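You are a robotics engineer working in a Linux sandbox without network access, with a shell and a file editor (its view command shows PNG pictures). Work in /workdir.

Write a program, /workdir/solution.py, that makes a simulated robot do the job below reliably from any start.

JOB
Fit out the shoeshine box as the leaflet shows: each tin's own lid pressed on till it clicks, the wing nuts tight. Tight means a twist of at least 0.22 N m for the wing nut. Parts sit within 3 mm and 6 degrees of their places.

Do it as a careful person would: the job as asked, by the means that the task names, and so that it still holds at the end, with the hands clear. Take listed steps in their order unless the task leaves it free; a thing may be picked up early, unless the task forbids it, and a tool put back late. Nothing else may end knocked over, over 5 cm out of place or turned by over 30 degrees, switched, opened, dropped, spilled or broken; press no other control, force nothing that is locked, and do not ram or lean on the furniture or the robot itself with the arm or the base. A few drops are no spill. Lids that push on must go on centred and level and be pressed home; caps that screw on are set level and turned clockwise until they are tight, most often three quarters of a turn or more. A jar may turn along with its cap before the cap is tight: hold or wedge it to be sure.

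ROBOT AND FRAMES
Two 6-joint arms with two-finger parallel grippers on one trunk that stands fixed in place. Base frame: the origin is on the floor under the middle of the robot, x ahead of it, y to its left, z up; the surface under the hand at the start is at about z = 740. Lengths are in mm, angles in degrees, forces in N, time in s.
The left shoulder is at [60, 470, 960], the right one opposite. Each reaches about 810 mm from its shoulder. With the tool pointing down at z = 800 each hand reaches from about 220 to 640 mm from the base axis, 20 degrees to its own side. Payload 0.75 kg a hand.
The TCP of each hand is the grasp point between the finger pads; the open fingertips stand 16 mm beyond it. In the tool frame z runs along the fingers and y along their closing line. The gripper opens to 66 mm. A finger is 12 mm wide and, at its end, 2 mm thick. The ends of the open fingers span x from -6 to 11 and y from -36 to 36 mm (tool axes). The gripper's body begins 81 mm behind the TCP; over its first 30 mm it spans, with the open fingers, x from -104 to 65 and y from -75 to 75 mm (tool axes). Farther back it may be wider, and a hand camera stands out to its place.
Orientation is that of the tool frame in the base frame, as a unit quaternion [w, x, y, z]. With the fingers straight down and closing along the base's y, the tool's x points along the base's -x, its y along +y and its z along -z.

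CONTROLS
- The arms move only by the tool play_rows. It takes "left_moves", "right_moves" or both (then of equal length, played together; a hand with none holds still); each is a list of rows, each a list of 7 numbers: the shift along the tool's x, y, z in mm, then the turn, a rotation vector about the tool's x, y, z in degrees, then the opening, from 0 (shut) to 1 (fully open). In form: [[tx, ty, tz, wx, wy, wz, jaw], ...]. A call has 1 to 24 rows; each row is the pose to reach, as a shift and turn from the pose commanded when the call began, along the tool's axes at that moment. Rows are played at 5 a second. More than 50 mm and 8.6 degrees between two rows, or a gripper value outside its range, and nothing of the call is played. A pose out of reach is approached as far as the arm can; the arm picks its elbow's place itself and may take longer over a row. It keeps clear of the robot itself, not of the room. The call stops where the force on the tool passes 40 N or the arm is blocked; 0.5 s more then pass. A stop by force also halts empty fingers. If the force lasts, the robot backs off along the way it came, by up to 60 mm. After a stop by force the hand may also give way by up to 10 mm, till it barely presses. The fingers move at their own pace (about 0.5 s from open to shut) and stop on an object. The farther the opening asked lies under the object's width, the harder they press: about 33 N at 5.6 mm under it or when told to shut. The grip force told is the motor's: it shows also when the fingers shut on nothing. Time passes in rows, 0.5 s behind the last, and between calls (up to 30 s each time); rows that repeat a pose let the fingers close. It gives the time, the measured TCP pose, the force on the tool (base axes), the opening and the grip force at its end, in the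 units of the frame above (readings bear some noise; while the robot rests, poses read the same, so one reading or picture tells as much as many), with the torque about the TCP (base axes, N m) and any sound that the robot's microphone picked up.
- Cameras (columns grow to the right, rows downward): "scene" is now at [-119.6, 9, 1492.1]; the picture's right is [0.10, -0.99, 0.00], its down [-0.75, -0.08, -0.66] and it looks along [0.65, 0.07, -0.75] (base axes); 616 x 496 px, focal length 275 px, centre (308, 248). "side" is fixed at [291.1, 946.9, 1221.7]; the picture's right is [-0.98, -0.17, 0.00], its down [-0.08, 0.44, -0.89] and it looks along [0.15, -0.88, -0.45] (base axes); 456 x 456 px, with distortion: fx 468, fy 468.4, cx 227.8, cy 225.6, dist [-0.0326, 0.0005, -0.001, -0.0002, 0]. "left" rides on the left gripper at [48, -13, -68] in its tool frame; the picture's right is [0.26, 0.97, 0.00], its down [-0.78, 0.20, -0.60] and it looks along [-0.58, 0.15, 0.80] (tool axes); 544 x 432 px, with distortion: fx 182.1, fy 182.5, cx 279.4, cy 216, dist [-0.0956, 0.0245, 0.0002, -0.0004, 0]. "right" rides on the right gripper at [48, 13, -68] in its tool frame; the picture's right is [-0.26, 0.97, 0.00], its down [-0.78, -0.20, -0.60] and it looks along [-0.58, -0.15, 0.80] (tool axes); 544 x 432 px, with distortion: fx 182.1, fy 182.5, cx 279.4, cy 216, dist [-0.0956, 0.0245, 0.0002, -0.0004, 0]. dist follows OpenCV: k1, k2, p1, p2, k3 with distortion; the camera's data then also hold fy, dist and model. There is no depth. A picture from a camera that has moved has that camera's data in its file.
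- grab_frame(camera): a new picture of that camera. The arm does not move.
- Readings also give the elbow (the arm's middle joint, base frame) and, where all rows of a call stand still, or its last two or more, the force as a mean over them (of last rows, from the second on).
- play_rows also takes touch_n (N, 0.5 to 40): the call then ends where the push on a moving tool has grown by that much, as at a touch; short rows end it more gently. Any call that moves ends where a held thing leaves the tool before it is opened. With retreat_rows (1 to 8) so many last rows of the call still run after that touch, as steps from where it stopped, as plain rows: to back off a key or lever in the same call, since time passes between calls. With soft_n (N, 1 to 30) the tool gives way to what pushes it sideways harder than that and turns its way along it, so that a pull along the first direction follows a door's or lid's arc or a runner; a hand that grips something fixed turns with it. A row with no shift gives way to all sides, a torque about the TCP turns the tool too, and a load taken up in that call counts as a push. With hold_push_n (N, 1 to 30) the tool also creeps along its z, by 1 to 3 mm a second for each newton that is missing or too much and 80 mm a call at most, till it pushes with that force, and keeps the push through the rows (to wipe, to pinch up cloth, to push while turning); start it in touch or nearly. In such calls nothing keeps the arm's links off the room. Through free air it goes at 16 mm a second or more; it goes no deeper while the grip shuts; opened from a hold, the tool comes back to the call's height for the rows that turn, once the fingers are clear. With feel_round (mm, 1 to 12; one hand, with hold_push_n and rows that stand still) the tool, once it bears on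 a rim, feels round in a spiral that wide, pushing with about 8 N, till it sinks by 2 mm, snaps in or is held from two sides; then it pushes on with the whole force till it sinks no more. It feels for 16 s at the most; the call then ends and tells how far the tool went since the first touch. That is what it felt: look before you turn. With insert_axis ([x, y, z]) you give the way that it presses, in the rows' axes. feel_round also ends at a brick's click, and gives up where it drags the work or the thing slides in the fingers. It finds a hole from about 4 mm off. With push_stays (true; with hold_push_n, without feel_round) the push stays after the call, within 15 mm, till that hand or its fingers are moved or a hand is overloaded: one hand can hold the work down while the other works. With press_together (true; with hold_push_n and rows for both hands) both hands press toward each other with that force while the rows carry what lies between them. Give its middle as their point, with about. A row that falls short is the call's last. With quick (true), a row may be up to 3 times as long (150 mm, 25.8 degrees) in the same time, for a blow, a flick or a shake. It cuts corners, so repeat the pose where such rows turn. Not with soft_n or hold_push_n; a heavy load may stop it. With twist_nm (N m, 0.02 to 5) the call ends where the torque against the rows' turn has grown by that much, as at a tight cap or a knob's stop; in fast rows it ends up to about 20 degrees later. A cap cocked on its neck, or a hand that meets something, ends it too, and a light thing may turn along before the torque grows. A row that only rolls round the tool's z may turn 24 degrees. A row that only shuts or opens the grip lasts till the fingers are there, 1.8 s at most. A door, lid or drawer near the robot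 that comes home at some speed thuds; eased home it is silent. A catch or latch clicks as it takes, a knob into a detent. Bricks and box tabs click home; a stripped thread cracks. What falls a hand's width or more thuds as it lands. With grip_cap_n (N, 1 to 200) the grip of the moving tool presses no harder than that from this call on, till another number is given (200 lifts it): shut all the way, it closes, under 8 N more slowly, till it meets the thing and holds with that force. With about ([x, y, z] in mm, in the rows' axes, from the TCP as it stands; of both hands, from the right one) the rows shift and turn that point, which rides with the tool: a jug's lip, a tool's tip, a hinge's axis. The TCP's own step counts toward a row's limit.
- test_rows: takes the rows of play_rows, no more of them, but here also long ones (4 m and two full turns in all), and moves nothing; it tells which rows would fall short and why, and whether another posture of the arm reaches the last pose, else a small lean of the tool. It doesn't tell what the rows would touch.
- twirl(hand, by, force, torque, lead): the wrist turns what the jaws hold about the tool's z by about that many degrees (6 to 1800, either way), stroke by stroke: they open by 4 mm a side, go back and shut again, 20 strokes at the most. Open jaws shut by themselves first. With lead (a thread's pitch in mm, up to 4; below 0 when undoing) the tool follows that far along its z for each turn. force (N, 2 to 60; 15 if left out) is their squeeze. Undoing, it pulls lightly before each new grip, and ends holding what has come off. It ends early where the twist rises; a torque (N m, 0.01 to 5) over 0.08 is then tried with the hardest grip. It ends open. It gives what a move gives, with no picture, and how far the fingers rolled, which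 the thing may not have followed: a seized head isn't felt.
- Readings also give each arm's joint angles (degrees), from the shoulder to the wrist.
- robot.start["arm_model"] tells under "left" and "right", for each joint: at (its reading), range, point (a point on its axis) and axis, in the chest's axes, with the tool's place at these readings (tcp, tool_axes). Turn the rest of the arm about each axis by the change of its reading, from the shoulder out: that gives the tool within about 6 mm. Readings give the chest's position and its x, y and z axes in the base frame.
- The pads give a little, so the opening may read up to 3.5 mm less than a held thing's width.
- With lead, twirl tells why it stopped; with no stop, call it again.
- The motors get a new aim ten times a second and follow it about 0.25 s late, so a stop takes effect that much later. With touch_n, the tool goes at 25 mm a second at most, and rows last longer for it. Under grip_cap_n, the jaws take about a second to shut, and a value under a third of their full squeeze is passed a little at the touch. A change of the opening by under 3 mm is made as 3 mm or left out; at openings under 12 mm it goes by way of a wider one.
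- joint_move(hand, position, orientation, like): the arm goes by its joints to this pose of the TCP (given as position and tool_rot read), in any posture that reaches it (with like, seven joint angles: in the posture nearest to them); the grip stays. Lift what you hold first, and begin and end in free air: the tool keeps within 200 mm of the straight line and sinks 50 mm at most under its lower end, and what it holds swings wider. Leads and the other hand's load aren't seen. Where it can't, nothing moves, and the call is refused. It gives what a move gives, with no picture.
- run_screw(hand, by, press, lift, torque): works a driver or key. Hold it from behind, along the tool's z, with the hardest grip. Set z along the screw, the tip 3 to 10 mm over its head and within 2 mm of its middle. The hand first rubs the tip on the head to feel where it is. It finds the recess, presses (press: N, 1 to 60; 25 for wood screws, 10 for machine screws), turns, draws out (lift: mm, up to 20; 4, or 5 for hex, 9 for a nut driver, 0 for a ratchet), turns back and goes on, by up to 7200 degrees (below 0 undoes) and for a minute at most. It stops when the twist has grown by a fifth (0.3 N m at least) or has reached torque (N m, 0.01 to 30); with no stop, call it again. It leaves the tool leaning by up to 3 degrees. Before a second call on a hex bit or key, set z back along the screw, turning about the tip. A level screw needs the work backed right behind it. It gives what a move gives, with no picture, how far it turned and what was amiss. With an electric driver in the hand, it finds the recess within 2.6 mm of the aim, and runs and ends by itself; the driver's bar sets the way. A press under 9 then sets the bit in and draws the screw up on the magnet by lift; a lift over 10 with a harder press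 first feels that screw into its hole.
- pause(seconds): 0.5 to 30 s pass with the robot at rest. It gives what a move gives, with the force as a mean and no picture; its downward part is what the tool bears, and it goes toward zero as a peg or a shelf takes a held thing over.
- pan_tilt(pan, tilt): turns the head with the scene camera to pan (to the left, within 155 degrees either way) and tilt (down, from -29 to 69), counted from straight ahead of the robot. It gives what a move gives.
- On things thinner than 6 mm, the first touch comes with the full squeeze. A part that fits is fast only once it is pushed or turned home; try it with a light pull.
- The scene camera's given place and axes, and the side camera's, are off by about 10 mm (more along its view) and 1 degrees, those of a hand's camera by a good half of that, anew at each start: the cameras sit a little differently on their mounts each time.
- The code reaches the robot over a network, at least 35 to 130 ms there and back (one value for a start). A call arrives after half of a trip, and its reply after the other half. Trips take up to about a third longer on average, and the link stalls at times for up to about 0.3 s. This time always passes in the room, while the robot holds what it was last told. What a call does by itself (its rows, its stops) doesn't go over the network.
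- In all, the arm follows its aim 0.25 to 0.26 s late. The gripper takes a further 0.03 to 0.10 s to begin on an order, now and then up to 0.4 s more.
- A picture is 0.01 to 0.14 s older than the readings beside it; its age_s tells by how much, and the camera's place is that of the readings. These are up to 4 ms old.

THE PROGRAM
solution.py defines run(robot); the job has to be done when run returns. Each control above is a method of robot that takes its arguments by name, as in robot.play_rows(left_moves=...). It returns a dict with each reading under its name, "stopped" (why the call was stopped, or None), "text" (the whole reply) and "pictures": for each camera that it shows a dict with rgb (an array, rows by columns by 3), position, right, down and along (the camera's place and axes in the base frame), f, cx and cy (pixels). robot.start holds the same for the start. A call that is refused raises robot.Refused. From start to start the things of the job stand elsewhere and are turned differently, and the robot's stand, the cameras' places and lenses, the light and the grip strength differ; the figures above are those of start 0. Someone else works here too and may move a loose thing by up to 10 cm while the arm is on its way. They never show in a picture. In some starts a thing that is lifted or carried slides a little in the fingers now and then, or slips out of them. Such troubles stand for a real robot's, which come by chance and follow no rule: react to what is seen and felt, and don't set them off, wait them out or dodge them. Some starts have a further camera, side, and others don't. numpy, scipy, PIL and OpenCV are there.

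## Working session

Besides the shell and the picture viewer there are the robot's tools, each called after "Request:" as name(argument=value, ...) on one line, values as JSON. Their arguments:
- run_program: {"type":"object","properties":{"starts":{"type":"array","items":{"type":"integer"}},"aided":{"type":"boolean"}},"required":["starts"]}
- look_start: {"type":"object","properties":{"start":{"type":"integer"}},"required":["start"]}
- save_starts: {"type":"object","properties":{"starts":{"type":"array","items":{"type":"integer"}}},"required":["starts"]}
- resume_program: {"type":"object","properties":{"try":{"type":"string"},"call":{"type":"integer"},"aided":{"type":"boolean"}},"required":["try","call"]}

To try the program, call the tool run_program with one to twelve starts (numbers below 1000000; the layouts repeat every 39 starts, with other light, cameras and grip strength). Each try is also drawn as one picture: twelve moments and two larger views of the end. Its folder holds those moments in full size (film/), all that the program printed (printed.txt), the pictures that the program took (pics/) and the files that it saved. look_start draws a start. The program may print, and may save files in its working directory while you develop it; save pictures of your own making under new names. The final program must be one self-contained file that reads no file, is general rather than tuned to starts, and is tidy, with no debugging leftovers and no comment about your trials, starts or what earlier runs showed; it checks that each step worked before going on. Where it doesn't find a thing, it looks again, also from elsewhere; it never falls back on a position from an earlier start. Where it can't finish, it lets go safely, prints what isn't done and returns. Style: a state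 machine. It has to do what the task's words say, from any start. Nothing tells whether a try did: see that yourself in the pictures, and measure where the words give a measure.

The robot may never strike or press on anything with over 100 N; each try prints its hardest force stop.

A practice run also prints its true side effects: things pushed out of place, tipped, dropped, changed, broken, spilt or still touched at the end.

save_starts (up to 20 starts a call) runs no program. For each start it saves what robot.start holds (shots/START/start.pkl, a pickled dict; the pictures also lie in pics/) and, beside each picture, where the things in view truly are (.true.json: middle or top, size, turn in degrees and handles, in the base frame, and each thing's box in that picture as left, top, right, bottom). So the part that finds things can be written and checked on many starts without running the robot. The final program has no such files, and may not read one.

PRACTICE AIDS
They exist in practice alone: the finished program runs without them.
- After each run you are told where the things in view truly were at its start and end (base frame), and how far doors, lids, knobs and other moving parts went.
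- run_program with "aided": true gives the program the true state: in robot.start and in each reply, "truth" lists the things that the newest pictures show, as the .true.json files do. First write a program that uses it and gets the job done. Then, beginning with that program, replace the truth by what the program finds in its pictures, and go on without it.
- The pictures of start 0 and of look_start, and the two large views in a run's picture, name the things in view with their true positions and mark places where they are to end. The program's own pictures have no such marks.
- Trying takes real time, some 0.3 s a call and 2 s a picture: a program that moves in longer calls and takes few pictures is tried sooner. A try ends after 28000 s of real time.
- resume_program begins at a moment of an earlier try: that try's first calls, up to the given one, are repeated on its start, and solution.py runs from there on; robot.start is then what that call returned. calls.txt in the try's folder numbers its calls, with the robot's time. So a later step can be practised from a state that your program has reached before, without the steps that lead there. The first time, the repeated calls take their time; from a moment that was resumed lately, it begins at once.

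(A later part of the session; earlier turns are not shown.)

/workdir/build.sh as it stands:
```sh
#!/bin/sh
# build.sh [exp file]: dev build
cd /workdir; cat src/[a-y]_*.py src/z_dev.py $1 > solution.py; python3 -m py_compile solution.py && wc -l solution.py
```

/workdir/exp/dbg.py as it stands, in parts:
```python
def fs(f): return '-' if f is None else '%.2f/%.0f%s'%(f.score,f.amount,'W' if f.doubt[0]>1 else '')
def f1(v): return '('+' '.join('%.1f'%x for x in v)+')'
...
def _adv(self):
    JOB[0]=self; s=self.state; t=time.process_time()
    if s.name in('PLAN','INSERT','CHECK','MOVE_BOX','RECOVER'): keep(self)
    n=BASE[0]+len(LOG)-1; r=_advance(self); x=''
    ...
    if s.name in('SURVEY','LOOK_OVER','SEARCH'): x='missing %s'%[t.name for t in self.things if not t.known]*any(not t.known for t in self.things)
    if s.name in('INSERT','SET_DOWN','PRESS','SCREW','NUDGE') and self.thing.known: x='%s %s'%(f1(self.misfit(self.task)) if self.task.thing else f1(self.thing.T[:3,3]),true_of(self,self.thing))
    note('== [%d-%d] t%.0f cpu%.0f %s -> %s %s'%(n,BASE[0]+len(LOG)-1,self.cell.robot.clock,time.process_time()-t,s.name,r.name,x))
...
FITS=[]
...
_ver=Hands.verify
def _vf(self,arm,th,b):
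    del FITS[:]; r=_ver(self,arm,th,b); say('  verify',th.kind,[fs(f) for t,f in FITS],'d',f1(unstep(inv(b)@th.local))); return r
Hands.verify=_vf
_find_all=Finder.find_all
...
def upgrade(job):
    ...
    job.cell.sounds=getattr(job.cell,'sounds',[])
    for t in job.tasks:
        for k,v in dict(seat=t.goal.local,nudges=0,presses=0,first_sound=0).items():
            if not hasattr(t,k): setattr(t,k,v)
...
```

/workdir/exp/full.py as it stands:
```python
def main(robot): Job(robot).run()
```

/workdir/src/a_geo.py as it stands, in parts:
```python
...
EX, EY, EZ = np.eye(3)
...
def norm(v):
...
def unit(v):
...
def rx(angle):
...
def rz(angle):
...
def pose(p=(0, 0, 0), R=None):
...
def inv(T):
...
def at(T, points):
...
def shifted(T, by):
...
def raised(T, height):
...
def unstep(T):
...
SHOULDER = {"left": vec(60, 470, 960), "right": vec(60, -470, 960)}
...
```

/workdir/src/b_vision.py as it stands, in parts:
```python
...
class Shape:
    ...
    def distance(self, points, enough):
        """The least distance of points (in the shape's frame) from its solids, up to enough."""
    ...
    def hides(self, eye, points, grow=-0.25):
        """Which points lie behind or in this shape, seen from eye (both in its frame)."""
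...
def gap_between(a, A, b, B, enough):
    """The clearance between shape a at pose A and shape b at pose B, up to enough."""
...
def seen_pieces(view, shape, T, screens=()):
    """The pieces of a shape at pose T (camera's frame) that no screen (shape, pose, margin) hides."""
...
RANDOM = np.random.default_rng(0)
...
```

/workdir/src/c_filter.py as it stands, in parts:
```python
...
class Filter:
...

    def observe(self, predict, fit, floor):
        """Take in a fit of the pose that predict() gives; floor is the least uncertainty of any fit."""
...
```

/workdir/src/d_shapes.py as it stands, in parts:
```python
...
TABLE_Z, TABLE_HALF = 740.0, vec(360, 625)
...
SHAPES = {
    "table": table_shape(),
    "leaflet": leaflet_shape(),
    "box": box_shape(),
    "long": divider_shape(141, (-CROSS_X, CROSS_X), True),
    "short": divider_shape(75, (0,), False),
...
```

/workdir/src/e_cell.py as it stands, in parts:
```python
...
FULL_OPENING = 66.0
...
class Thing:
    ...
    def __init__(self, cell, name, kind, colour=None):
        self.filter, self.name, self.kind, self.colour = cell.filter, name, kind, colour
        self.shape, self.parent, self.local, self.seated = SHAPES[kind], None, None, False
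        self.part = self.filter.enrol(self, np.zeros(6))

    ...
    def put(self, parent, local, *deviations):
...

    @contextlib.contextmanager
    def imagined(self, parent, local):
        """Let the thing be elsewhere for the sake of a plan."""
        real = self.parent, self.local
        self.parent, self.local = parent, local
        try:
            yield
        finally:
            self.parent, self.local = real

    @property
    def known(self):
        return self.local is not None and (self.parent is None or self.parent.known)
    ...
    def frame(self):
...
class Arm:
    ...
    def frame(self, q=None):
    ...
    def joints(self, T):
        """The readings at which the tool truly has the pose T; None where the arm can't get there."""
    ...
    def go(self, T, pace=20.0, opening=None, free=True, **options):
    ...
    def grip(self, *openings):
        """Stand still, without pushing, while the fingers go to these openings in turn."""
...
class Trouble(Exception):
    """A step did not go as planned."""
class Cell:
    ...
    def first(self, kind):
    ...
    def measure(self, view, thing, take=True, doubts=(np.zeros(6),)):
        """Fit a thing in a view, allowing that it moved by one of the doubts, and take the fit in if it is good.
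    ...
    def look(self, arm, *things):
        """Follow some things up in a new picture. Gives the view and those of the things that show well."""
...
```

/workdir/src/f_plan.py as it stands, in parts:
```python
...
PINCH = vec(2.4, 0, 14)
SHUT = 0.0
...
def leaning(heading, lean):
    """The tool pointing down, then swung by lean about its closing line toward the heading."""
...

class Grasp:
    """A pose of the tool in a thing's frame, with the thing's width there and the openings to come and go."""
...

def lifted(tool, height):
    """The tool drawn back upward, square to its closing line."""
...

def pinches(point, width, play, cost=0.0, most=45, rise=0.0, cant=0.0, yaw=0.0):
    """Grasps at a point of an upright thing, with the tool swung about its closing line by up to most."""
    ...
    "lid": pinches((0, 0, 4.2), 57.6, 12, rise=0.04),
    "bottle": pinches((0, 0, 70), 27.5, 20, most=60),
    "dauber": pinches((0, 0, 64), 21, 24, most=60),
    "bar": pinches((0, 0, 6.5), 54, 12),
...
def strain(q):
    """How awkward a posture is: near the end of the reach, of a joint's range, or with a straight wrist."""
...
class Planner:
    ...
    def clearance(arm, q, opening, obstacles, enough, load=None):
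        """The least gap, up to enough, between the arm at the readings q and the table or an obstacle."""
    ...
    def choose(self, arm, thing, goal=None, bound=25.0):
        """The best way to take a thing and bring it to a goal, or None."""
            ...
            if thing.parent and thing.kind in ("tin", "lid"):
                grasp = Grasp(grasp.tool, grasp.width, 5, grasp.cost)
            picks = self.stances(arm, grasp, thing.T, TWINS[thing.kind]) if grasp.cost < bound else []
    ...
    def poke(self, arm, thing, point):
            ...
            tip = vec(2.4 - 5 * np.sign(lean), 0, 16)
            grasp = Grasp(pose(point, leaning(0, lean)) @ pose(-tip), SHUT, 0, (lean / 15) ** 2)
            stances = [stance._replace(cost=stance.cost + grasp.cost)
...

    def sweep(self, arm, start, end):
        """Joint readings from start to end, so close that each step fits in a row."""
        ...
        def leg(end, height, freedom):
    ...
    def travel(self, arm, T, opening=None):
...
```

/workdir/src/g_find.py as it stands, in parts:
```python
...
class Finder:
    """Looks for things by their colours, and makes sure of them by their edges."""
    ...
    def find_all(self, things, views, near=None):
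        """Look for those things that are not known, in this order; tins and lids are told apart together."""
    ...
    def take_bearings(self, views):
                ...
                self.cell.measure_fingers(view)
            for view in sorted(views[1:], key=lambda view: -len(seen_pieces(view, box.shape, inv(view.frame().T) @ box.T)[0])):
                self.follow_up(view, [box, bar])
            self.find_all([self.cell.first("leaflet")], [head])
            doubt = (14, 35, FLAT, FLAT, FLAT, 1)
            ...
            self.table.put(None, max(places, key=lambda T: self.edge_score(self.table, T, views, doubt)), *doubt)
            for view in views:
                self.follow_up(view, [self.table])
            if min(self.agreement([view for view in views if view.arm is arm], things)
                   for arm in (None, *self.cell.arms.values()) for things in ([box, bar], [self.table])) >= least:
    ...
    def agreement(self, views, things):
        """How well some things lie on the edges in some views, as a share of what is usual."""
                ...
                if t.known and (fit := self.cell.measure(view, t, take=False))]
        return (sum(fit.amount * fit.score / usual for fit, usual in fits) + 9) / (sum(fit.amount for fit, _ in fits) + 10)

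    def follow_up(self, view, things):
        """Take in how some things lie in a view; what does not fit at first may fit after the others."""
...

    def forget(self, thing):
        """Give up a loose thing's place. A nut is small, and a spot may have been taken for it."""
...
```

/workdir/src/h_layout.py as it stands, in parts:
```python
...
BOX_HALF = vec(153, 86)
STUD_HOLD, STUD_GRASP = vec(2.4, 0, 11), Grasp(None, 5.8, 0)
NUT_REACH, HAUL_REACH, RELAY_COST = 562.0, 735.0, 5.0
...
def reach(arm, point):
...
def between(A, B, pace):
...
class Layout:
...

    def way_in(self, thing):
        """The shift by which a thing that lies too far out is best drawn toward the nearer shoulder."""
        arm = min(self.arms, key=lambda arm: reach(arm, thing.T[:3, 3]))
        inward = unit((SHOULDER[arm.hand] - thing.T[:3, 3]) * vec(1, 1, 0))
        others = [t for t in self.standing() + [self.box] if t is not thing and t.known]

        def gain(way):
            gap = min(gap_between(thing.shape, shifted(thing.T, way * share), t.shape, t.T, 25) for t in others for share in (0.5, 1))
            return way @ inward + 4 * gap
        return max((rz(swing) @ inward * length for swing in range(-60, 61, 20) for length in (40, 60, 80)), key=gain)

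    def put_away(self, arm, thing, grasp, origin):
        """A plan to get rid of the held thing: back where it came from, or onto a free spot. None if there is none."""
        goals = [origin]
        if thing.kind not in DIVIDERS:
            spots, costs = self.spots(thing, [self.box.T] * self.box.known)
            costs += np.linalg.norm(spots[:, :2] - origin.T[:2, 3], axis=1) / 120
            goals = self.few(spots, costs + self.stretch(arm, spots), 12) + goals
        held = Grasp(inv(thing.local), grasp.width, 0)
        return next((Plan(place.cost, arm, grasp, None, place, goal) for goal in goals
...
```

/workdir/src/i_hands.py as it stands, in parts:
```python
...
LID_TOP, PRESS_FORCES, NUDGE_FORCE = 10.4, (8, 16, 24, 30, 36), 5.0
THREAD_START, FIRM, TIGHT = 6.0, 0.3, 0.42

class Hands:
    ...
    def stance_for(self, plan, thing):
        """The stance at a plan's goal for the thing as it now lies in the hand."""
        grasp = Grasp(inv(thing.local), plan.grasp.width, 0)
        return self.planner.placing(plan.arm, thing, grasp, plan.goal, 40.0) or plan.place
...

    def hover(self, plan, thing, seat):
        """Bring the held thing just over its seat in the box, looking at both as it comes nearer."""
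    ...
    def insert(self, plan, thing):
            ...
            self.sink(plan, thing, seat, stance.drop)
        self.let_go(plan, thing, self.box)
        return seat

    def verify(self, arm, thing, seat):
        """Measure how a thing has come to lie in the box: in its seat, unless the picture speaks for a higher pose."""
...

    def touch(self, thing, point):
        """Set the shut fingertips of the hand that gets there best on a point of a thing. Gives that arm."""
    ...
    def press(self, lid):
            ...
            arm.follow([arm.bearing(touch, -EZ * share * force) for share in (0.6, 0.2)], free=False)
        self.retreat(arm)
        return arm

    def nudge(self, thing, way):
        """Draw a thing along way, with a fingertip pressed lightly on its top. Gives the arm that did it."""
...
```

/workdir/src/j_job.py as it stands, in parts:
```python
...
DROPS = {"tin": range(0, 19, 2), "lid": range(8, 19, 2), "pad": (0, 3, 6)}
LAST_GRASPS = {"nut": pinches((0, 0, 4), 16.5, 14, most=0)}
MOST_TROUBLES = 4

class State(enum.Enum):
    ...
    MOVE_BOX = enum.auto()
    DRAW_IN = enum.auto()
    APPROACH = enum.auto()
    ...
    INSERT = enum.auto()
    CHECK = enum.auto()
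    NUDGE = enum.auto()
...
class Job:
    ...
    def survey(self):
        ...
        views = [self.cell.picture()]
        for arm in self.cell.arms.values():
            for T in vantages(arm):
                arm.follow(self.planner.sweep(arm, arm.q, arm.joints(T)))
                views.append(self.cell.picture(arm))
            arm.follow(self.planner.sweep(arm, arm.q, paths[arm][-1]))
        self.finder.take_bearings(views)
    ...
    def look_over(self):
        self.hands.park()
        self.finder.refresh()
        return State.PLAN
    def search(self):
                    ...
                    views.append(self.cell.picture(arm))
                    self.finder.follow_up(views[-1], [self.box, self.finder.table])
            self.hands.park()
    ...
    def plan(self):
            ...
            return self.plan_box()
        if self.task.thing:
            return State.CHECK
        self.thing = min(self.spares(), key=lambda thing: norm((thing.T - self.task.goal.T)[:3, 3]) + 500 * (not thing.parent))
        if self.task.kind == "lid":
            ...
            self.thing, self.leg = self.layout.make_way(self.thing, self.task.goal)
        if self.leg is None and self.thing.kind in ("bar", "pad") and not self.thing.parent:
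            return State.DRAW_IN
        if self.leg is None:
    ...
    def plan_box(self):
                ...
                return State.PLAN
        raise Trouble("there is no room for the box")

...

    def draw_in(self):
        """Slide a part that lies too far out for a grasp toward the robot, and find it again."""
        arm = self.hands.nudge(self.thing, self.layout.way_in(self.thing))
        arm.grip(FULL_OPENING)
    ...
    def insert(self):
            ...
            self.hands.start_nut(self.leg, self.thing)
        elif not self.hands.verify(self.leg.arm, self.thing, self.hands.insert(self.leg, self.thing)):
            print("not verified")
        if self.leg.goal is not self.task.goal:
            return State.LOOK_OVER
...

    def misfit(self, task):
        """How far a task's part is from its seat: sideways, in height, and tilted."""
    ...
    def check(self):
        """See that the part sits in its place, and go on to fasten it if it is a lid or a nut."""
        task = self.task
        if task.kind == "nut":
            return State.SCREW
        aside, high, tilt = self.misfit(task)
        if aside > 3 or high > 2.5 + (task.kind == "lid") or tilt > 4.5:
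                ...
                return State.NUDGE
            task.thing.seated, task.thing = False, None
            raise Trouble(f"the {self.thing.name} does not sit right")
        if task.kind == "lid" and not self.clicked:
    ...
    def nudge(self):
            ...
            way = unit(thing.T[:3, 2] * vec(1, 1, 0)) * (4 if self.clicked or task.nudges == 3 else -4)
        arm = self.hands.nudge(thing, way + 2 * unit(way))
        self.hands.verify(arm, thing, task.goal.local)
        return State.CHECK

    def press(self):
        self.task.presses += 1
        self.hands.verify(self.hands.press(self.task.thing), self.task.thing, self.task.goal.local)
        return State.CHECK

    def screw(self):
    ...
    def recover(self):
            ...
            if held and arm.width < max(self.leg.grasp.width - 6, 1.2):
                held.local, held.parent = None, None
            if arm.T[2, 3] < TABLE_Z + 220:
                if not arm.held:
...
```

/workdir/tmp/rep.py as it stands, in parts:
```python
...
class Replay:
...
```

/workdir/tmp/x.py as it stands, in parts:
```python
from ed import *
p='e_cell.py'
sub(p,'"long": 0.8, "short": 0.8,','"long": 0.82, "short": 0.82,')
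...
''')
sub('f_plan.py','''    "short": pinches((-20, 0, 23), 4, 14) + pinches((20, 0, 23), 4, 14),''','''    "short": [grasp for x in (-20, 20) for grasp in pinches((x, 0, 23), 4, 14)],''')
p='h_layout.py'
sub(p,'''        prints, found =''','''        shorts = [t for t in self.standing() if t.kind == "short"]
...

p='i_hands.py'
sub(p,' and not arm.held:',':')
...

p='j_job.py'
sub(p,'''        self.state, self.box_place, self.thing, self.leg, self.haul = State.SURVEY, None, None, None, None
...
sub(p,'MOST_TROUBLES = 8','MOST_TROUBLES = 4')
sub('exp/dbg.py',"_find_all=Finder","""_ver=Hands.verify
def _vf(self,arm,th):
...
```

View /workdir/tmp/a.png

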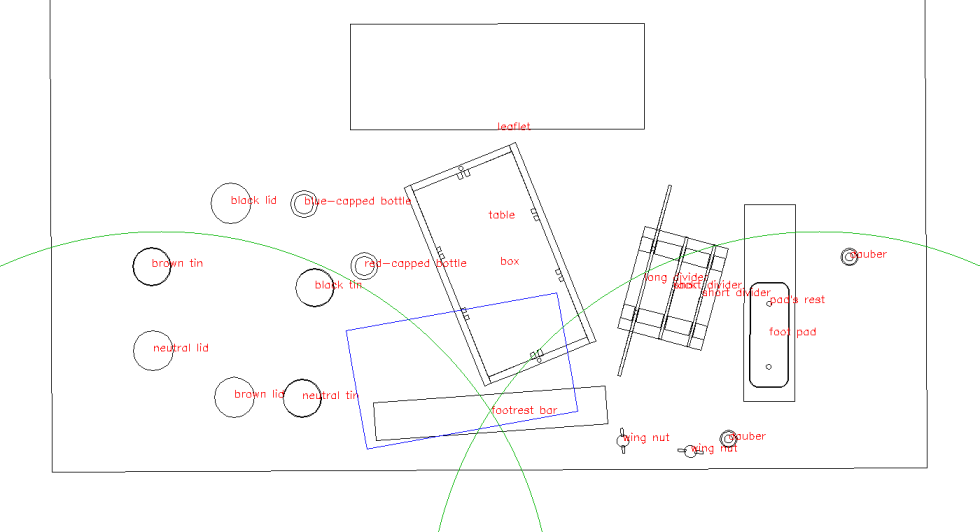

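```bash
cd /workdir && cat > tmp/e1.py <<'E'
from tmp.ed import *
# ---- grasps
cut('f_plan.py','class Grasp:','def lifted(','''class Grasp(collections.namedtuple("Grasp", "tool width wide loose cost", defaults=[SHUT] * 4)):
    """A pose of the tool in a thing's frame, with the thing's width there and the openings to come and to go."""


''')
cut('f_plan.py','def pinches(','GRASPS = {','''def pinches(point, width, play, cost=0.0, most=45, rise=0.0, cant=0.0, yaw=0.0, slack=3.0):
    """Grasps at a point of an upright thing, with the tool swung about its closing line by up to most."""
    return [Grasp(pose(point + EZ * rise * abs(lean), rx(cant) @ leaning(yaw, lean)) @ pose(-PINCH), width,
                  min(FULL_OPENING, width + play), width + slack, cost + (min(abs(lean), 50) / 22) ** 2)
            for lean in range(-most, most + 1, 5)]


''')
sub('f_plan.py','pinches((0, 0, 70), 27.5, 20, most=60)','pinches((0, 0, 70), 27.5, 20, most=60, slack=5)')
sub('f_plan.py','pinches((0, 0, 64), 21, 24, most=60)','pinches((0, 0, 64), 21, 24, most=60, slack=10)')
sub('f_plan.py','grasp = Grasp(grasp.tool, grasp.width, 5, grasp.cost)','grasp = grasp._replace(wide=grasp.width + 5)')
sub('f_plan.py','Grasp(pose(point, leaning(0, lean)) @ pose(-tip), SHUT, 0, (lean / 15) ** 2)','Grasp(pose(point, leaning(0, lean)) @ pose(-tip), cost=(lean / 15) ** 2)')
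sub('h_layout.py','Grasp(None, 5.8, 0)','Grasp(None, 5.8)')
sub('h_layout.py','held = Grasp(inv(thing.local), grasp.width, 0)','held = grasp._replace(tool=inv(thing.local))')
sub('i_hands.py','grasp = Grasp(inv(thing.local), plan.grasp.width, 0)','grasp = plan.grasp._replace(tool=inv(thing.local))')
# ---- vantage
sub('f_plan.py','''    def sweep(self, arm''','''    def vantage(self, point, eyes):
        """An arm and a free pose from which its camera sees a point well, from another side than these eyes did."""
        screens = [(t.shape, inv(t.T)) for t in self.cell.things if t.known and t.shape.distance(at(inv(t.T), point)[None], 1) > 0]
        found = []
        for arm in [arm for arm in self.cell.arms.values() if not arm.held]:
            away, obstacles = point - SHOULDER[arm.hand], self.obstacles(arm)
            for heading, lean, roll, far in RANDOM.uniform((-90, -30, -90, 60), (90, 55, 90, 170), (80, 4)):
                T = pose(point, leaning(math.degrees(math.atan2(away[1], away[0])) + heading, lean) @ rz(roll)) @ pose((-15, 0, -far))
                q, eye = arm.joints(T), at(T, arm.camera.local[:3, 3])
                if q is not None and self.clearance(arm, q, FULL_OPENING, obstacles, 25) > 20:
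                    hidden = any(shape.hides(at(back, eye), at(back, point)[None], 0)[0] for shape, back in screens)
                    alike = max([unit(eye - point) @ unit(other - point) - 0.8 for other in eyes] + [0])
                    found.append((strain(q) + far / 30 + 9 * hidden + 30 * alike - 2 * unit(eye - point)[2], arm, T))
        if not found:
            raise Trouble("no hand gets a look there")
        return min(found, key=lambda entry: entry[0])[1:]

    def sweep(self, arm''')
# ---- trial
sub('c_filter.py','''    def observe(self''','''    @contextlib.contextmanager
    def trial(self):
        """Take back, at the end, whatever was learnt meanwhile."""
        cov, states = self.cov.copy(), [dict(vars(owner)) for owner, _ in self.owners]
        try:
            yield
        finally:
            self.cov = cov
            for (owner, _), state in zip(self.owners, states):
                vars(owner).update(state)

    def observe(self''')
sub('g_find.py','''    def follow_up(self''','''    def rate(self, thing, parent, local, doubt, views):
        """How well a thing at about this pose agrees with some views together, and the pose at which it does."""
        with self.cell.filter.trial():
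            thing.put(parent, local, *doubt)
            self.follow_up(views, [thing])
            return self.agreement(views, [thing]), thing.local

    def follow_up(self''')
cut('g_find.py','    def follow_up(self','    def forget(self','''    def follow_up(self, views, things):
        """Take in how some things lie in some views; what does not fit at first may fit after the rest."""
        pairs = [(view, thing) for view in views for thing in things if thing.known]
        for _ in range(2):
            pairs = [pair for pair in pairs if (fit := self.cell.measure(*pair)) and not fit.good]

''')
cut('g_find.py','            for view in sorted(views[1:], key','            self.find_all([self.cell.first("leaflet")]','''            amounts = {view: len(seen_pieces(view, box.shape, inv(view.frame().T) @ box.T)[0]) for view in views[1:]}
            self.follow_up(sorted(amounts, key=amounts.get, reverse=True), [box, bar])
''')
sub('g_find.py','''            for view in views:
                self.follow_up(view, [self.table])
''','''            self.follow_up(views, [self.table])
''')
sub('j_job.py','self.finder.follow_up(views[-1], [self.box','self.finder.follow_up(views[-1:], [self.box')
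sub('g_find.py','''(sum(fit.amount * fit.score / usual for fit, usual in fits) + 9) / (sum(fit.amount for fit, _ in fits) + 10)''','''(sum(fit.amount * fit.score / usual for fit, usual in fits) + 4) / (sum(fit.amount for fit, _ in fits) + 5)''')
# ---- verify
cut('i_hands.py','    def verify(self','    def touch(self','''    def look_at(self, point, views):
        """One more view of a point, from another side than these."""
        arm, T = self.planner.vantage(point, [view.frame().T[:3, 3] for view in views])
        self.park(but=arm)
        self.planner.travel(arm, T, FULL_OPENING)
        return self.cell.look(arm, *[t for t in (self.box, self.bar) if t.known and (t is self.box or t.seated)])[0]

    def verify(self, arm, thing, seat):
        """Measure how a thing has come to lie in the box; from more sides, unless it plainly is in its seat."""
        thing.put(self.box, seat, *SEATED)
        view, shown = self.cell.look(arm, self.box)
        if not shown:
            raise Trouble("the box is not where it was")
        views, doubt = [view], ASKEW.get(thing.kind, (4, 4, 2, 7, 7, 0))
        while True:
            seated = self.finder.rate(thing, self.box, seat, SEATED, views)[0]
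            askew, local = self.finder.rate(thing, self.box, raised(seat, 3), doubt, views)
            askew -= (0.11 if len(views) == 1 else 0.05) + 0.25 * ((inv(seat) @ local)[2, 3] < -0.7)
            if seated > max(askew, 0.85) or len(views) == 3:
                break
            views.append(self.look_at(at(thing.T, thing.shape.middle + EZ * thing.shape.high[2] / 2), views))
        if max(seated, askew) < 0.72:
            thing.lose()
            raise Trouble(f"the {thing.name} is not in its place")
        thing.put(self.box, seat if seated > askew else local, *SEATED)
        self.finder.follow_up(views, [thing])

''')
sub('i_hands.py','THREAD_START, FIRM','''SEATED = (0.8, 0.8, 0.3, 0.3, 0.3, 0.3)
ASKEW = {"long": (1, 0.5, 3, 0.3, 2, 0.2), "short": (1, 0.5, 3, 0.3, 4, 0.3), "bar": (1, 1, 4, 3, 2, 0.5), "pad": (3, 3, 3, 4, 4, 2)}
THREAD_START, FIRM''')
sub('e_cell.py','''    @contextlib.contextmanager
    def imagined''','''    def lose(self):
        """Give up its pose, and keep in mind where it was last."""
        self.last, self.parent, self.local, self.seated = self.T, None, None, False

    @contextlib.contextmanager
    def imagined''')
sub('e_cell.py','''        self.shape, self.parent, self.local, self.seated = SHAPES[kind], None, None, False
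''','''        self.shape, self.parent, self.local, self.last, self.seated = SHAPES[kind], None, None, None, False
''')
cut('j_job.py','''        elif not self.hands.verify(self.leg.arm''','''        if self.leg.goal is not self.task.goal''','''        else:
            self.hands.verify(self.leg.arm, self.thing, self.hands.insert(self.leg, self.thing))
''')
sub('j_job.py','''                held.local, held.parent = None, None
''','''                held.lose()
''')
sub('j_job.py','''        for arm in self.cell.arms.values():
            held = arm.held
''','''        if self.task.thing and not self.task.thing.seated:
            self.task.thing = None
        for arm in self.cell.arms.values():
            held = arm.held
''')
sub('j_job.py','task.thing.seated, task.thing = False, None','task.thing.seated = False')
# ---- slide
cut('h_layout.py','    def way_in(self','    def put_away(','''    def way_in(self, thing):
        """The free shift after which a thing that is too far out, or hemmed in, is easiest to take."""
        others, table = [t for t in self.standing() + [self.box] if t is not thing and t.known], self.cell.first("table")

        def gap(T):
            return min(gap_between(thing.shape, T, t.shape, t.T, 12) for t in others)

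        def cost(way):
            end = shifted(thing.T, way)
            if (abs((inv(table.T) @ end)[:2, 3]) > TABLE_HALF - 30).any() or min(map(gap, between(thing.T, end, 20))) < gap(thing.T) - 1:
                return math.inf
            arm = min(self.arms, key=lambda arm: reach(arm, end[:3, 3]))
            with thing.imagined(None, end):
                plan = self.planner.choose(arm, thing)
            return (plan.cost if plan else 30) + reach(arm, end[:3, 3]) / 40 + norm(way) / 60 - gap(end) / 4
        return min((rz(heading) @ EX * length for heading in range(0, 360, 30) for length in (35, 70)), key=cost)

''')
sub('j_job.py','''        raise Trouble("there is no room for the box")''','''        self.thing = next((thing for thing in stuck if thing.kind in SLIDING_KINDS), None)
        if self.thing:
            return State.SLIDE
        raise Trouble("there is no room for the box")''')
sub('j_job.py','''self.thing.kind in ("bar", "pad") and not self.thing.parent:
            return State.DRAW_IN''','''self.thing.kind in SLIDING_KINDS and not self.thing.parent:
            return State.SLIDE''')
sub('j_job.py','    DRAW_IN = ','    SLIDE = ')
sub('j_job.py','MOST_TROUBLES = 4','SLIDING_KINDS = ("bar", "pad")\nMOST_TROUBLES = 4')
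cut('j_job.py','    def draw_in(self','        arm = self.hands.nudge','''    def slide(self):
        """Slide a part that no hand can take where it lies to where one can, and find it again."""
        self.task.troubles += 0.5
''')
# ---- finish
sub('j_job.py','''        self.hands.park()
        return State.DONE''','''        for arm in self.cell.arms.values():
            if arm.held:
                self.hands.lay_down(arm)
        self.hands.park()
        return State.DONE''')
sub('i_hands.py','''    def hover(self''','''    def lay_down(self, arm):
        """Get rid of the held thing just as it hangs in the hand, over a free spot or else where it is."""
        thing = arm.held
        spots, costs = self.layout.spots(thing, [self.box.T] * self.box.known)
        lowest = at(thing.T, thing.shape.points)[:, 2].min()
        for goal in self.layout.few(spots, costs + np.linalg.norm(spots[:, :2] - thing.T[:2, 3], axis=1) / 100, 8):
            with contextlib.suppress(Trouble):
                self.planner.travel(arm, shifted(arm.T, np.r_[(goal.T - thing.T)[:2, 3], TABLE_Z + 20 - lowest]))
                arm.go(raised(arm.T, -20), 4, free=False)
                break
        arm.grip(FULL_OPENING)
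        thing.lose()
        self.retreat(arm, 80)

    def hover(self''')
sub('exp/dbg.py','''    del FITS[:]; r=_ver(self,arm,th,b); say('  verify',th.kind,[fs(f) for t,f in FITS],'d',f1(unstep(inv(b)@th.local))); return r
''','''    del RATES[:]
    try: _ver(self,arm,th,b)
    finally: say('  verify',th.kind,' '.join('%.2f'%r for r in RATES),'d',th.known and f1(unstep(inv(b)@th.local)))
RATES=[]
_rate=Finder.rate
def _rt(self,*a):
    r=_rate(self,*a); RATES.append(r[0]); return r
Finder.rate=_rt
''')
sub('exp/dbg.py',"""    for t in job.tasks:
""","""    for t in job.cell.things: t.last=getattr(t,'last',None)
    for t in job.tasks:
""")
sub('exp/dbg.py',"if s.name in('INSERT','SET_DOWN','PRESS','SCREW','NUDGE') and self.thing.known: x='%s %s'%(f1(self.misfit(self.task)) if self.task.thing else","if s.name in('INSERT','SET_DOWN','PRESS','SCREW','NUDGE','SLIDE') and self.thing.known: x='%s %s'%(f1(self.misfit(self.task)) if self.task.thing and self.task.thing.known else")
E
./py tmp/e1.py && grep -n "def hides" -A12 src/b_vision.py | head -30; grep -n "def distance" -A10 src/b_vision.py; cat exp/dv.py; head -20 src/a_geo.py
```

```text
142:    def hides(self, eye, points, grow=-0.25):
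143-        """Which points lie behind or in this shape, seen from eye (both in its frame)."""
144-        near = (self.planes[:, :3] @ eye + self.planes[:, 3] - grow).astype(np.float32)
145-        far = (points @ self.planes[:, :3].T + self.planes[:, 3] - grow).astype(np.float32)
146-        cross = near / np.where(np.abs(near - far) < 1e-6, 1e-6, near - far)
147-        enter = np.where(near > 0, np.where(far > 0, 2, cross), 0)
148-        leave = np.where((near <= 0) & (far > 0), cross, 1)
149-        return (np.maximum.reduceat(enter, self.starts, 1) < np.minimum.reduceat(leave, self.starts, 1)).any(1)
150-
151-    def depths(self, eye, rays, grow):
152-        """How far each ray from eye runs till it meets this shape, in its own lengths."""
153-        slope = (rays @ self.planes[:, :3].T).astype(np.float32)
154-        cross = (grow - self.planes[:, :3] @ eye - self.planes[:, 3]).astype(np.float32) / (slope + 1e-9)
134:    def distance(self, points, enough):
135-        """The least distance of points (in the shape's frame) from its solids, up to enough."""
136-        points = points[((points > self.low - enough) & (points < self.high + enough)).all(1)]
137-        if not len(points):
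138-            return enough
139-        over = np.maximum.reduceat(points @ self.planes[:, :3].T + self.planes[:, 3], self.starts, 1)
140-        return min(enough, float(over.min()))
141-
142-    def hides(self, eye, points, grow=-0.25):
143-        """Which points lie behind or in this shape, seen from eye (both in its frame)."""
144-        near = (self.planes[:, :3] @ eye + self.planes[:, 3] - grow).astype(np.float32)
def main(robot):
    job=upgrade(restore(robot,'033_start45',107)); JOB[0]=job; H=job.hands; plan=job.leg; th=job.thing; arm=plan.arm
    stance=H.stance_for(plan,th); seat=plan.goal.local@stance.twin
    H.hover(plan,th,seat)
    for dy,yaw in [(0,0),(1,0),(-1,0),(0,.8),(0,-.8),(1.5,.5),(-1.5,.5),(0,0)]:
        say('--- try',dy,yaw); n=len(LOG)
        try: H.slot_in(plan,th,seat@flat(0,dy,0,yaw)); r='ok'
        except Trouble as t: r=str(t)
        print(dy,yaw,r,'calls',len(LOG)-n,true_of(job,th))
        arm.go(raised(arm.T,42-H.height(th,seat)),3)
import collections
import contextlib
import enum
import functools
import itertools
import math

import cv2
import numpy as np
from scipy.optimize import linear_sum_assignment
from scipy.spatial import ConvexHull
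from scipy.spatial.transform import Rotation

# ---------------------------------------------------------------- rigid motions

EX, EY, EZ = np.eye(3)
DOWN = np.diag([-1.0, 1.0, -1.0])


def vec(*values):
```

```bash
cd /workdir && cat > tmp/e1.py <<'E'
from tmp.ed import *
sub('j_job.py','    CHECK = enum.auto()','    VERIFY = enum.auto()\n    CHECK = enum.auto()')
sub('j_job.py','''        if self.task.thing:
            return State.CHECK
''','''        if self.task.thing:
            return State.VERIFY
''')
cut('j_job.py','''        else:
            self.hands.verify(self.leg.arm''','    def misfit(','''        else:
            self.hands.insert(self.leg, self.thing)
        if self.leg.goal is not self.task.goal:
            return State.LOOK_OVER
        self.task.thing, self.thing.seated = self.thing, True
        return State.VERIFY

    def verify(self):
        if self.task.kind == "nut":
            return State.SCREW
        self.hands.verify(self.task.thing, self.task.goal.local)
        return State.CHECK

''')
sub('j_job.py','''        if task.kind == "nut":
            return State.SCREW
        aside''','''        aside''')
sub('j_job.py','and go on to fasten it if it is a lid or a nut.','and go on to press it home if it is a lid.')
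sub('j_job.py','''raise Trouble(f"the {self.thing.name} does not sit right")''','''raise Trouble(f"the {task.thing.name} does not sit right")''')
sub('j_job.py','''        arm = self.hands.nudge(thing, way + 2 * unit(way))
        self.hands.verify(arm, thing, task.goal.local)
        return State.CHECK
''','''        self.hands.nudge(thing, way + 2 * unit(way))
        return State.VERIFY
''')
sub('j_job.py','''        self.hands.verify(self.hands.press(self.task.thing), self.task.thing, self.task.goal.local)
        return State.CHECK
''','''        self.hands.press(self.task.thing)
        return State.VERIFY
''')
sub('i_hands.py','''        self.retreat(arm)
        return arm

    def nudge(''','''        self.retreat(arm)

    def nudge(''')
sub('i_hands.py','''        self.let_go(plan, thing, self.box)
        return seat
''','''        self.let_go(plan, thing, self.box)
        thing.put(self.box, seat, *SEATED)
''')
sub('i_hands.py','''        return self.cell.look(arm, *[t for t in (self.box, self.bar) if t.known and (t is self.box or t.seated)])[0]
''','''        return self.cell.look(arm, *[t for t in (self.box, self.bar) if t.known and (t is self.box or t.seated)])
''')
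cut('i_hands.py','    def verify(self','        if not shown:','''    def verify(self, thing, seat):
        """Measure how a thing has come to lie in the box; from more sides, unless it plainly is in its seat."""
        thing.put(self.box, seat, *SEATED)
        top = at(thing.T, EZ * thing.shape.high[2])
        arm = next((arm for arm in self.cell.arms.values() if norm(arm.T[:3, 3] - top) < 130), None)
        view, shown = self.cell.look(arm, self.box) if arm else self.look_at(top, [])
''')
sub('i_hands.py','''        if not shown:
            raise Trouble("the box is not where it was")
        views, doubt''','''        if self.box not in shown:
            raise Trouble("the box is not where it was")
        views, doubt''')
sub('i_hands.py','views.append(self.look_at(at(thing.T, thing.shape.middle + EZ * thing.shape.high[2] / 2), views))','views.append(self.look_at(top, views)[0])')
sub('exp/dbg.py','def _vf(self,arm,th,b):','def _vf(self,th,b):')
sub('exp/dbg.py','_ver(self,arm,th,b)','_ver(self,th,b)')
sub('exp/dbg.py',"in('INSERT','SET_DOWN','PRESS','SCREW','NUDGE','SLIDE')","in('VERIFY','SET_DOWN','SCREW','SLIDE')")
sub('exp/dbg.py',"in('PLAN','INSERT','CHECK','MOVE_BOX','RECOVER')","in('PLAN','INSERT','VERIFY','MOVE_BOX','RECOVER')")
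E
./py tmp/e1.py; grep -n "Grasp(" tmp/m4.py; ./py tmp/v3.py 035_start119 48 >/dev/null 2>&1; (timeout 570 ./py tmp/m4.py "[12,13,14,15,16,17]" > tmp/o1.txt 2>&1 & timeout 570 ./py tmp/m4.py "[18,19,20,21,22,23]" > tmp/o2.txt 2>&1; wait); cat tmp/o1.txt tmp/o2.txt | cut -c1-330
```

```text
Traceback (most recent call last):
  File "/workdir/tmp/m4.py", line 41, in <module>
    for st in eval(sys.argv[1]): sim(st)
                                 ~~~^^^^
  File "/workdir/tmp/m4.py", line 24, in sim
    if s is State.DRAW_IN:
            ^^^^^^^^^^^^^
AttributeError: type object 'State' has no attribute 'DRAW_IN'
Traceback (most recent call last):
  File "/workdir/tmp/m4.py", line 41, in <module>
    for st in eval(sys.argv[1]): sim(st)
                                 ~~~^^^^
  File "/workdir/tmp/m4.py", line 24, in sim
    if s is State.DRAW_IN:
            ^^^^^^^^^^^^^
AttributeError: type object 'State' has no attribute 'DRAW_IN'
```

```bash
cd /workdir && sed -i 's/DRAW_IN/SLIDE/g' tmp/m4.py; (timeout 570 ./py tmp/m4.py "[12,13,14,15,16,17]" > tmp/o1.txt 2>&1 & timeout 570 ./py tmp/m4.py "[18,19,20,21,22,23]" > tmp/o2.txt 2>&1; wait); cat tmp/o1.txt tmp/o2.txt | cut -c1-300
```

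```text
12 ~baL0>BOX(420,10,-85) loR1 shR4 shR0 tiL6 tiL0 tiL9d10 liL1 liL0 liL5d10 boL4 daR4 daR1 boL3 baL1 nuR5>nuL3 nuR1 paR2  15s
13 ~nuR0>~baL0>BOX(420,20,-80) loR1 shR4 shR0 tiL6 tiL1 tiL9d10 liL1 liL0 liL5d10 boL7 daR2 daR1 boL3 baL1 nuR6>nuL3 nuR1>nuR1 paR2  17s
14 ~tiL0>~liL0>BOX(510,-10,-90)p ~baL0>BOX(420,30,-80) loR2 shR5 shR0 tiL6 tiL0 tiL8d10 liL1 liL0 liL3 boL1 daR7 daR1 boL3 baL0 nuL7>nuL1 nuR1 paR2  20s
15 ~liL0>~tiR0>~nuR0>~nuL0>~baL0>BOX(420,40,-80) loR4 shR6 shR0 tiL6 tiL0 tiR6 liL1 liL0 liL2 boL0 daR3 daR3 boL2 baL0 nuL1 nuR1 paR3  18s
16 ~nuR0>BOX(440,70,-95) loR3 shR2>shL0 shR3 tiL6 tiL0 tiL6 liL1 liL0 liL1 boL0 daR4 daR2 boL2 baL0 nuR0>nuL1 nuR1 paR9>paL1  17s
17 ~liL0>~tiL0>~nuR0>BOX(460,70,-90) loR5 shR3>shL0 shR4 tiL6 tiL0 tiL6 liL1 liL0 liL1 boL1 daR5 daR3 boL2 baL0 nuR0>nuL1 nuR4 paR5  14s
18 ~boL0>~tiL0>~baL1>BOX(420,10,-85)p loR1 shR3 shR0 tiL6 tiL0 tiL9d10 liL1 liL0 liL6d10 boL0 daR2 daR2 boL3 baL1 nuL3 nuR1 missing-pad  16s
19 ~boL0>~daL0>~nuR9>BOX(430,40,-85) loR10 shR8 shR0 tiL6 tiL0 tiL7d10 liL2 liL0 liL2 boL0 daL0 daR1 boL3 baL0 nuR0>nuL1 nuR1 paR3  22s
20 ~baL1>BOX(420,50,-75) loR3 shR4 shR0 tiL6 tiL0 tiL8d10 liL1 liL0 liL2 boL0 daR8 daR3 boL2 baL0 nuL1 nuR2 paR4  13s
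21 ~daL0>~nuR0>~baL0>BOX(420,60,-80) loR10 shR8 shR1 tiL6 tiL0 tiL7 liL1 liL0 liL1 boL3 daL0 daR2 boL2 baL0 nuR0>nuL5 nuR3>nuR1 paR5  16s
22 ~tiL0>~nuR0>BOX(450,60,-95) loR3 shR2>shL0 shR2 tiL6 tiL0 tiL7 liL2 liL0 liL1 boL3 daR4 daR2 boL2 baL0 nuR0>nuL1 nuR5 paR8  14s
23 ~nuR0>~baR0>BOX(420,60,105) loR3 shR4 shR0 tiL11d14 tiL0 tiL6 liL7d16 liL0 liL2 boL1 daR1 daR2 boL0 baR10 nuR3 nuR0>nuL1 paR6  15s
```

```bash
cd /workdir && ./build.sh "exp/dbg.py exp/full.py" && ./py -m pyflakes solution.py 2>/dev/null | head; ./py -c "import ast;ast.parse(open('solution.py').read())"
```

```text
2909 solution.py
```

Request:
run_program(starts=[129,130,131], aided=true)

```text
start 129: the program ran to its end; ended at 1357 s after 947 calls; force stops 0; side effects: none; picture: runs/036_start129/film.png
truly, at the start (base frame, mm): shoeshine box middle [571.0, -12.0, 815.0], turned -138.0 degrees; long divider middle [505.0, -220.0, 764.0], turned 0.0 degrees; short divider middle [505.0, -262.0, 764.0], turned 0.0 degrees; short divider middle [505.0, -304.0, 764.0], turned 0.0 degrees; small black polish tin middle [474.0, 236.0, 751.0], turned 25.0 degrees; small brown polish tin middle [524.0, 406.0, 751.0], turned -19.0 degrees; small neutral polish tin middle [586.0, 236.0, 751.0], turned 82.0 degrees; blue-capped bottle middle [743.0, 349.0, 784.0], turned -64.0 degrees; red-capped bottle middle [658.0, 287.0, 784.0], turned 66.0 degrees; round dauber middle [740.0, -294.0, 782.0], turned -169.0 degrees; round dauber middle [623.0, -495.0, 782.0], turned -111.0 degrees; footrest bar middle [355.0, 0.0, 748.0], turned -90.0 degrees; rubber-topped foot pad middle [454.0, -403.0, 760.0], turned -1.0 degrees; black tin lid middle [352.0, 422.0, 745.0], turned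 -158.0 degrees; brown tin lid middle [370.0, 234.0, 745.0], turned 62.0 degrees; neutral tin lid middle [347.0, 326.0, 745.0], turned -100.0 degrees
truly, at the end (base frame, mm): shoeshine box middle [427.0, 11.0, 815.0], turned -87.0 degrees; long divider middle [428.0, 11.0, 770.0], turned -87.0 degrees; short divider middle [425.0, 58.0, 770.0], turned 3.0 degrees; short divider middle [431.0, -37.0, 770.0], turned -177.0 degrees; small black polish tin middle [383.0, 104.0, 756.0], turned -127.0 degrees; small brown polish tin middle [389.0, 9.0, 756.0], turned -53.0 degrees; small neutral polish tin middle [395.0, -86.0, 756.0], turned 29.0 degrees; blue-capped bottle middle [459.0, 107.0, 789.0], turned -53.0 degrees; red-capped bottle middle [471.0, -83.0, 789.0], turned 1.0 degrees; round dauber middle [465.0, 34.0, 787.0], turned 151.0 degrees; round dauber middle [467.0, -8.0, 787.0], turned -84.0 degrees; footrest bar middle [426.0, 11.0, 870.0], turned 93.0 degrees; rubber-topped foot pad middle [427.0, 11.0, 878.0], turned -87.0 degrees; black tin lid middle [383.0, 104.0, 764.0], turned 164.0 degrees; brown tin lid middle [389.0, 9.0, 764.0], turned 151.0 degrees; neutral tin lid middle [395.0, -86.0, 764.0], turned -36.0 degrees
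[437] CHECK: the dauber does not sit right
[947] the box is fitted out
[947] calls 948 real 1281 cpu 96

start 130: the program ran to its end; ended at 1481 s after 968 calls; force stops 1, the hardest at 44 N; side effects: none; picture: runs/036_start130/film.png
truly, at the start (base frame, mm): shoeshine box middle [567.0, -14.0, 815.0], turned -94.0 degrees; long divider middle [533.0, -218.0, 764.0], turned 2.0 degrees; short divider middle [535.0, -260.0, 764.0], turned 2.0 degrees; short divider middle [536.0, -302.0, 764.0], turned 2.0 degrees; small black polish tin middle [505.0, 238.0, 751.0], turned -125.0 degrees; small brown polish tin middle [614.0, 279.0, 751.0], turned -63.0 degrees; small neutral polish tin middle [449.0, 339.0, 751.0], turned 87.0 degrees; blue-capped bottle middle [775.0, 288.0, 784.0], turned 7.0 degrees; red-capped bottle middle [542.0, 369.0, 784.0], turned -64.0 degrees; round dauber middle [523.0, -504.0, 782.0], turned -9.0 degrees; round dauber middle [710.0, -358.0, 782.0], turned -48.0 degrees; footrest bar middle [345.0, 5.0, 748.0], turned -95.0 degrees; rubber-topped foot pad middle [345.0, -328.0, 753.0], turned 70.0 degrees; black tin lid middle [368.0, 389.0, 745.0], turned 99.0 degrees; brown tin lid middle [362.0, 267.0, 745.0], turned 105.0 degrees; neutral tin lid middle [590.0, 474.0, 745.0], turned 82.0 degrees
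truly, at the end (base frame, mm): shoeshine box middle [426.0, 27.0, 815.0], turned -81.0 degrees; long divider middle [426.0, 27.0, 770.0], turned 99.0 degrees; short divider middle [419.0, 74.0, 770.0], turned 9.0 degrees; short divider middle [434.0, -19.0, 770.0], turned 9.0 degrees; small black polish tin middle [373.0, 113.0, 756.0], turned 62.0 degrees; small brown polish tin middle [389.0, 20.0, 756.0], turned -31.0 degrees; small neutral polish tin middle [403.0, -73.0, 756.0], turned 33.0 degrees; blue-capped bottle middle [451.0, 126.0, 789.0], turned 61.0 degrees; red-capped bottle middle [481.0, -60.0, 789.0], turned -146.0 degrees; round dauber middle [469.0, 13.0, 787.0], turned 4.0 degrees; round dauber middle [461.0, 54.0, 787.0], turned -3.0 degrees; footrest bar middle [427.0, 26.0, 870.0], turned 99.0 degrees; rubber-topped foot pad middle [427.0, 26.0, 878.0], turned -81.0 degrees; black tin lid middle [373.0, 113.0, 764.0], turned 89.0 degrees; brown tin lid middle [389.0, 20.0, 764.0], turned 12.0 degrees; neutral tin lid middle [403.0, -73.0, 764.0], turned 15.0 degrees
[260] PICK: the left hand has no proper hold
[519] PICK: the left hand has no proper hold
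[590] SET_DOWN: the right arm has no free way
[968] the box is fitted out
[968] calls 969 real 1362 cpu 129

start 131: the program ran to its end; ended at 1233 s after 849 calls; force stops 0; side effects: none; picture: runs/036_start131/film.png
truly, at the start (base frame, mm): shoeshine box middle [573.0, -3.0, 815.0], turned -6.0 degrees; long divider middle [488.0, -224.0, 764.0], turned -3.0 degrees; short divider middle [486.0, -266.0, 764.0], turned -3.0 degrees; short divider middle [483.0, -308.0, 764.0], turned -3.0 degrees; small black polish tin middle [481.0, 541.0, 751.0], turned 72.0 degrees; small brown polish tin middle [630.0, 431.0, 751.0], turned -27.0 degrees; small neutral polish tin middle [488.0, 175.0, 751.0], turned 40.0 degrees; blue-capped bottle middle [679.0, 338.0, 784.0], turned 22.0 degrees; red-capped bottle middle [587.0, 196.0, 784.0], turned 165.0 degrees; round dauber middle [515.0, -469.0, 782.0], turned 142.0 degrees; round dauber middle [755.0, -240.0, 782.0], turned 13.0 degrees; footrest bar middle [359.0, -3.0, 748.0], turned -91.0 degrees; rubber-topped foot pad middle [605.0, -484.0, 756.0], turned 74.0 degrees; black tin lid middle [370.0, 405.0, 745.0], turned -99.0 degrees; brown tin lid middle [389.0, 223.0, 745.0], turned -151.0 degrees; neutral tin lid middle [500.0, 301.0, 745.0], turned 83.0 degrees
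truly, at the end (base frame, mm): shoeshine box middle [418.0, 28.0, 815.0], turned -81.0 degrees; long divider middle [418.0, 28.0, 770.0], turned 99.0 degrees; short divider middle [411.0, 75.0, 770.0], turned 9.0 degrees; short divider middle [426.0, -18.0, 770.0], turned -171.0 degrees; small black polish tin middle [363.0, 116.0, 756.0], turned -68.0 degrees; small brown polish tin middle [380.0, 22.0, 756.0], turned -158.0 degrees; small neutral polish tin middle [395.0, -72.0, 756.0], turned -33.0 degrees; blue-capped bottle middle [441.0, 129.0, 789.0], turned 42.0 degrees; red-capped bottle middle [472.0, -61.0, 789.0], turned 113.0 degrees; round dauber middle [459.0, 13.0, 787.0], turned 147.0 degrees; round dauber middle [453.0, 55.0, 787.0], turned -1.0 degrees; footrest bar middle [605.0, 526.0, 748.0], turned -10.0 degrees; rubber-topped foot pad middle [605.0, -484.0, 756.0], turned 74.0 degrees; black tin lid middle [363.0, 116.0, 764.0], turned -132.0 degrees; brown tin lid middle [380.0, 22.0, 764.0], turned 36.0 degrees; neutral tin lid middle [395.0, -72.0, 764.0], turned 123.0 degrees
[105] SET_DOWN: the left arm was stopped on its way
[603] INSERT: the dauber does not go in
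[767] INSERT: the box is not where it was
[772] INSERT: the box is not where it was
[796] INSERT: the box is not where it was
[801] INSERT: the box is not where it was
[830] INSERT: the box is not where it was
[835] INSERT: the box is not where it was
[849] not done: bar, nut, nut, pad
[849] calls 850 real 1131 cpu 142
```

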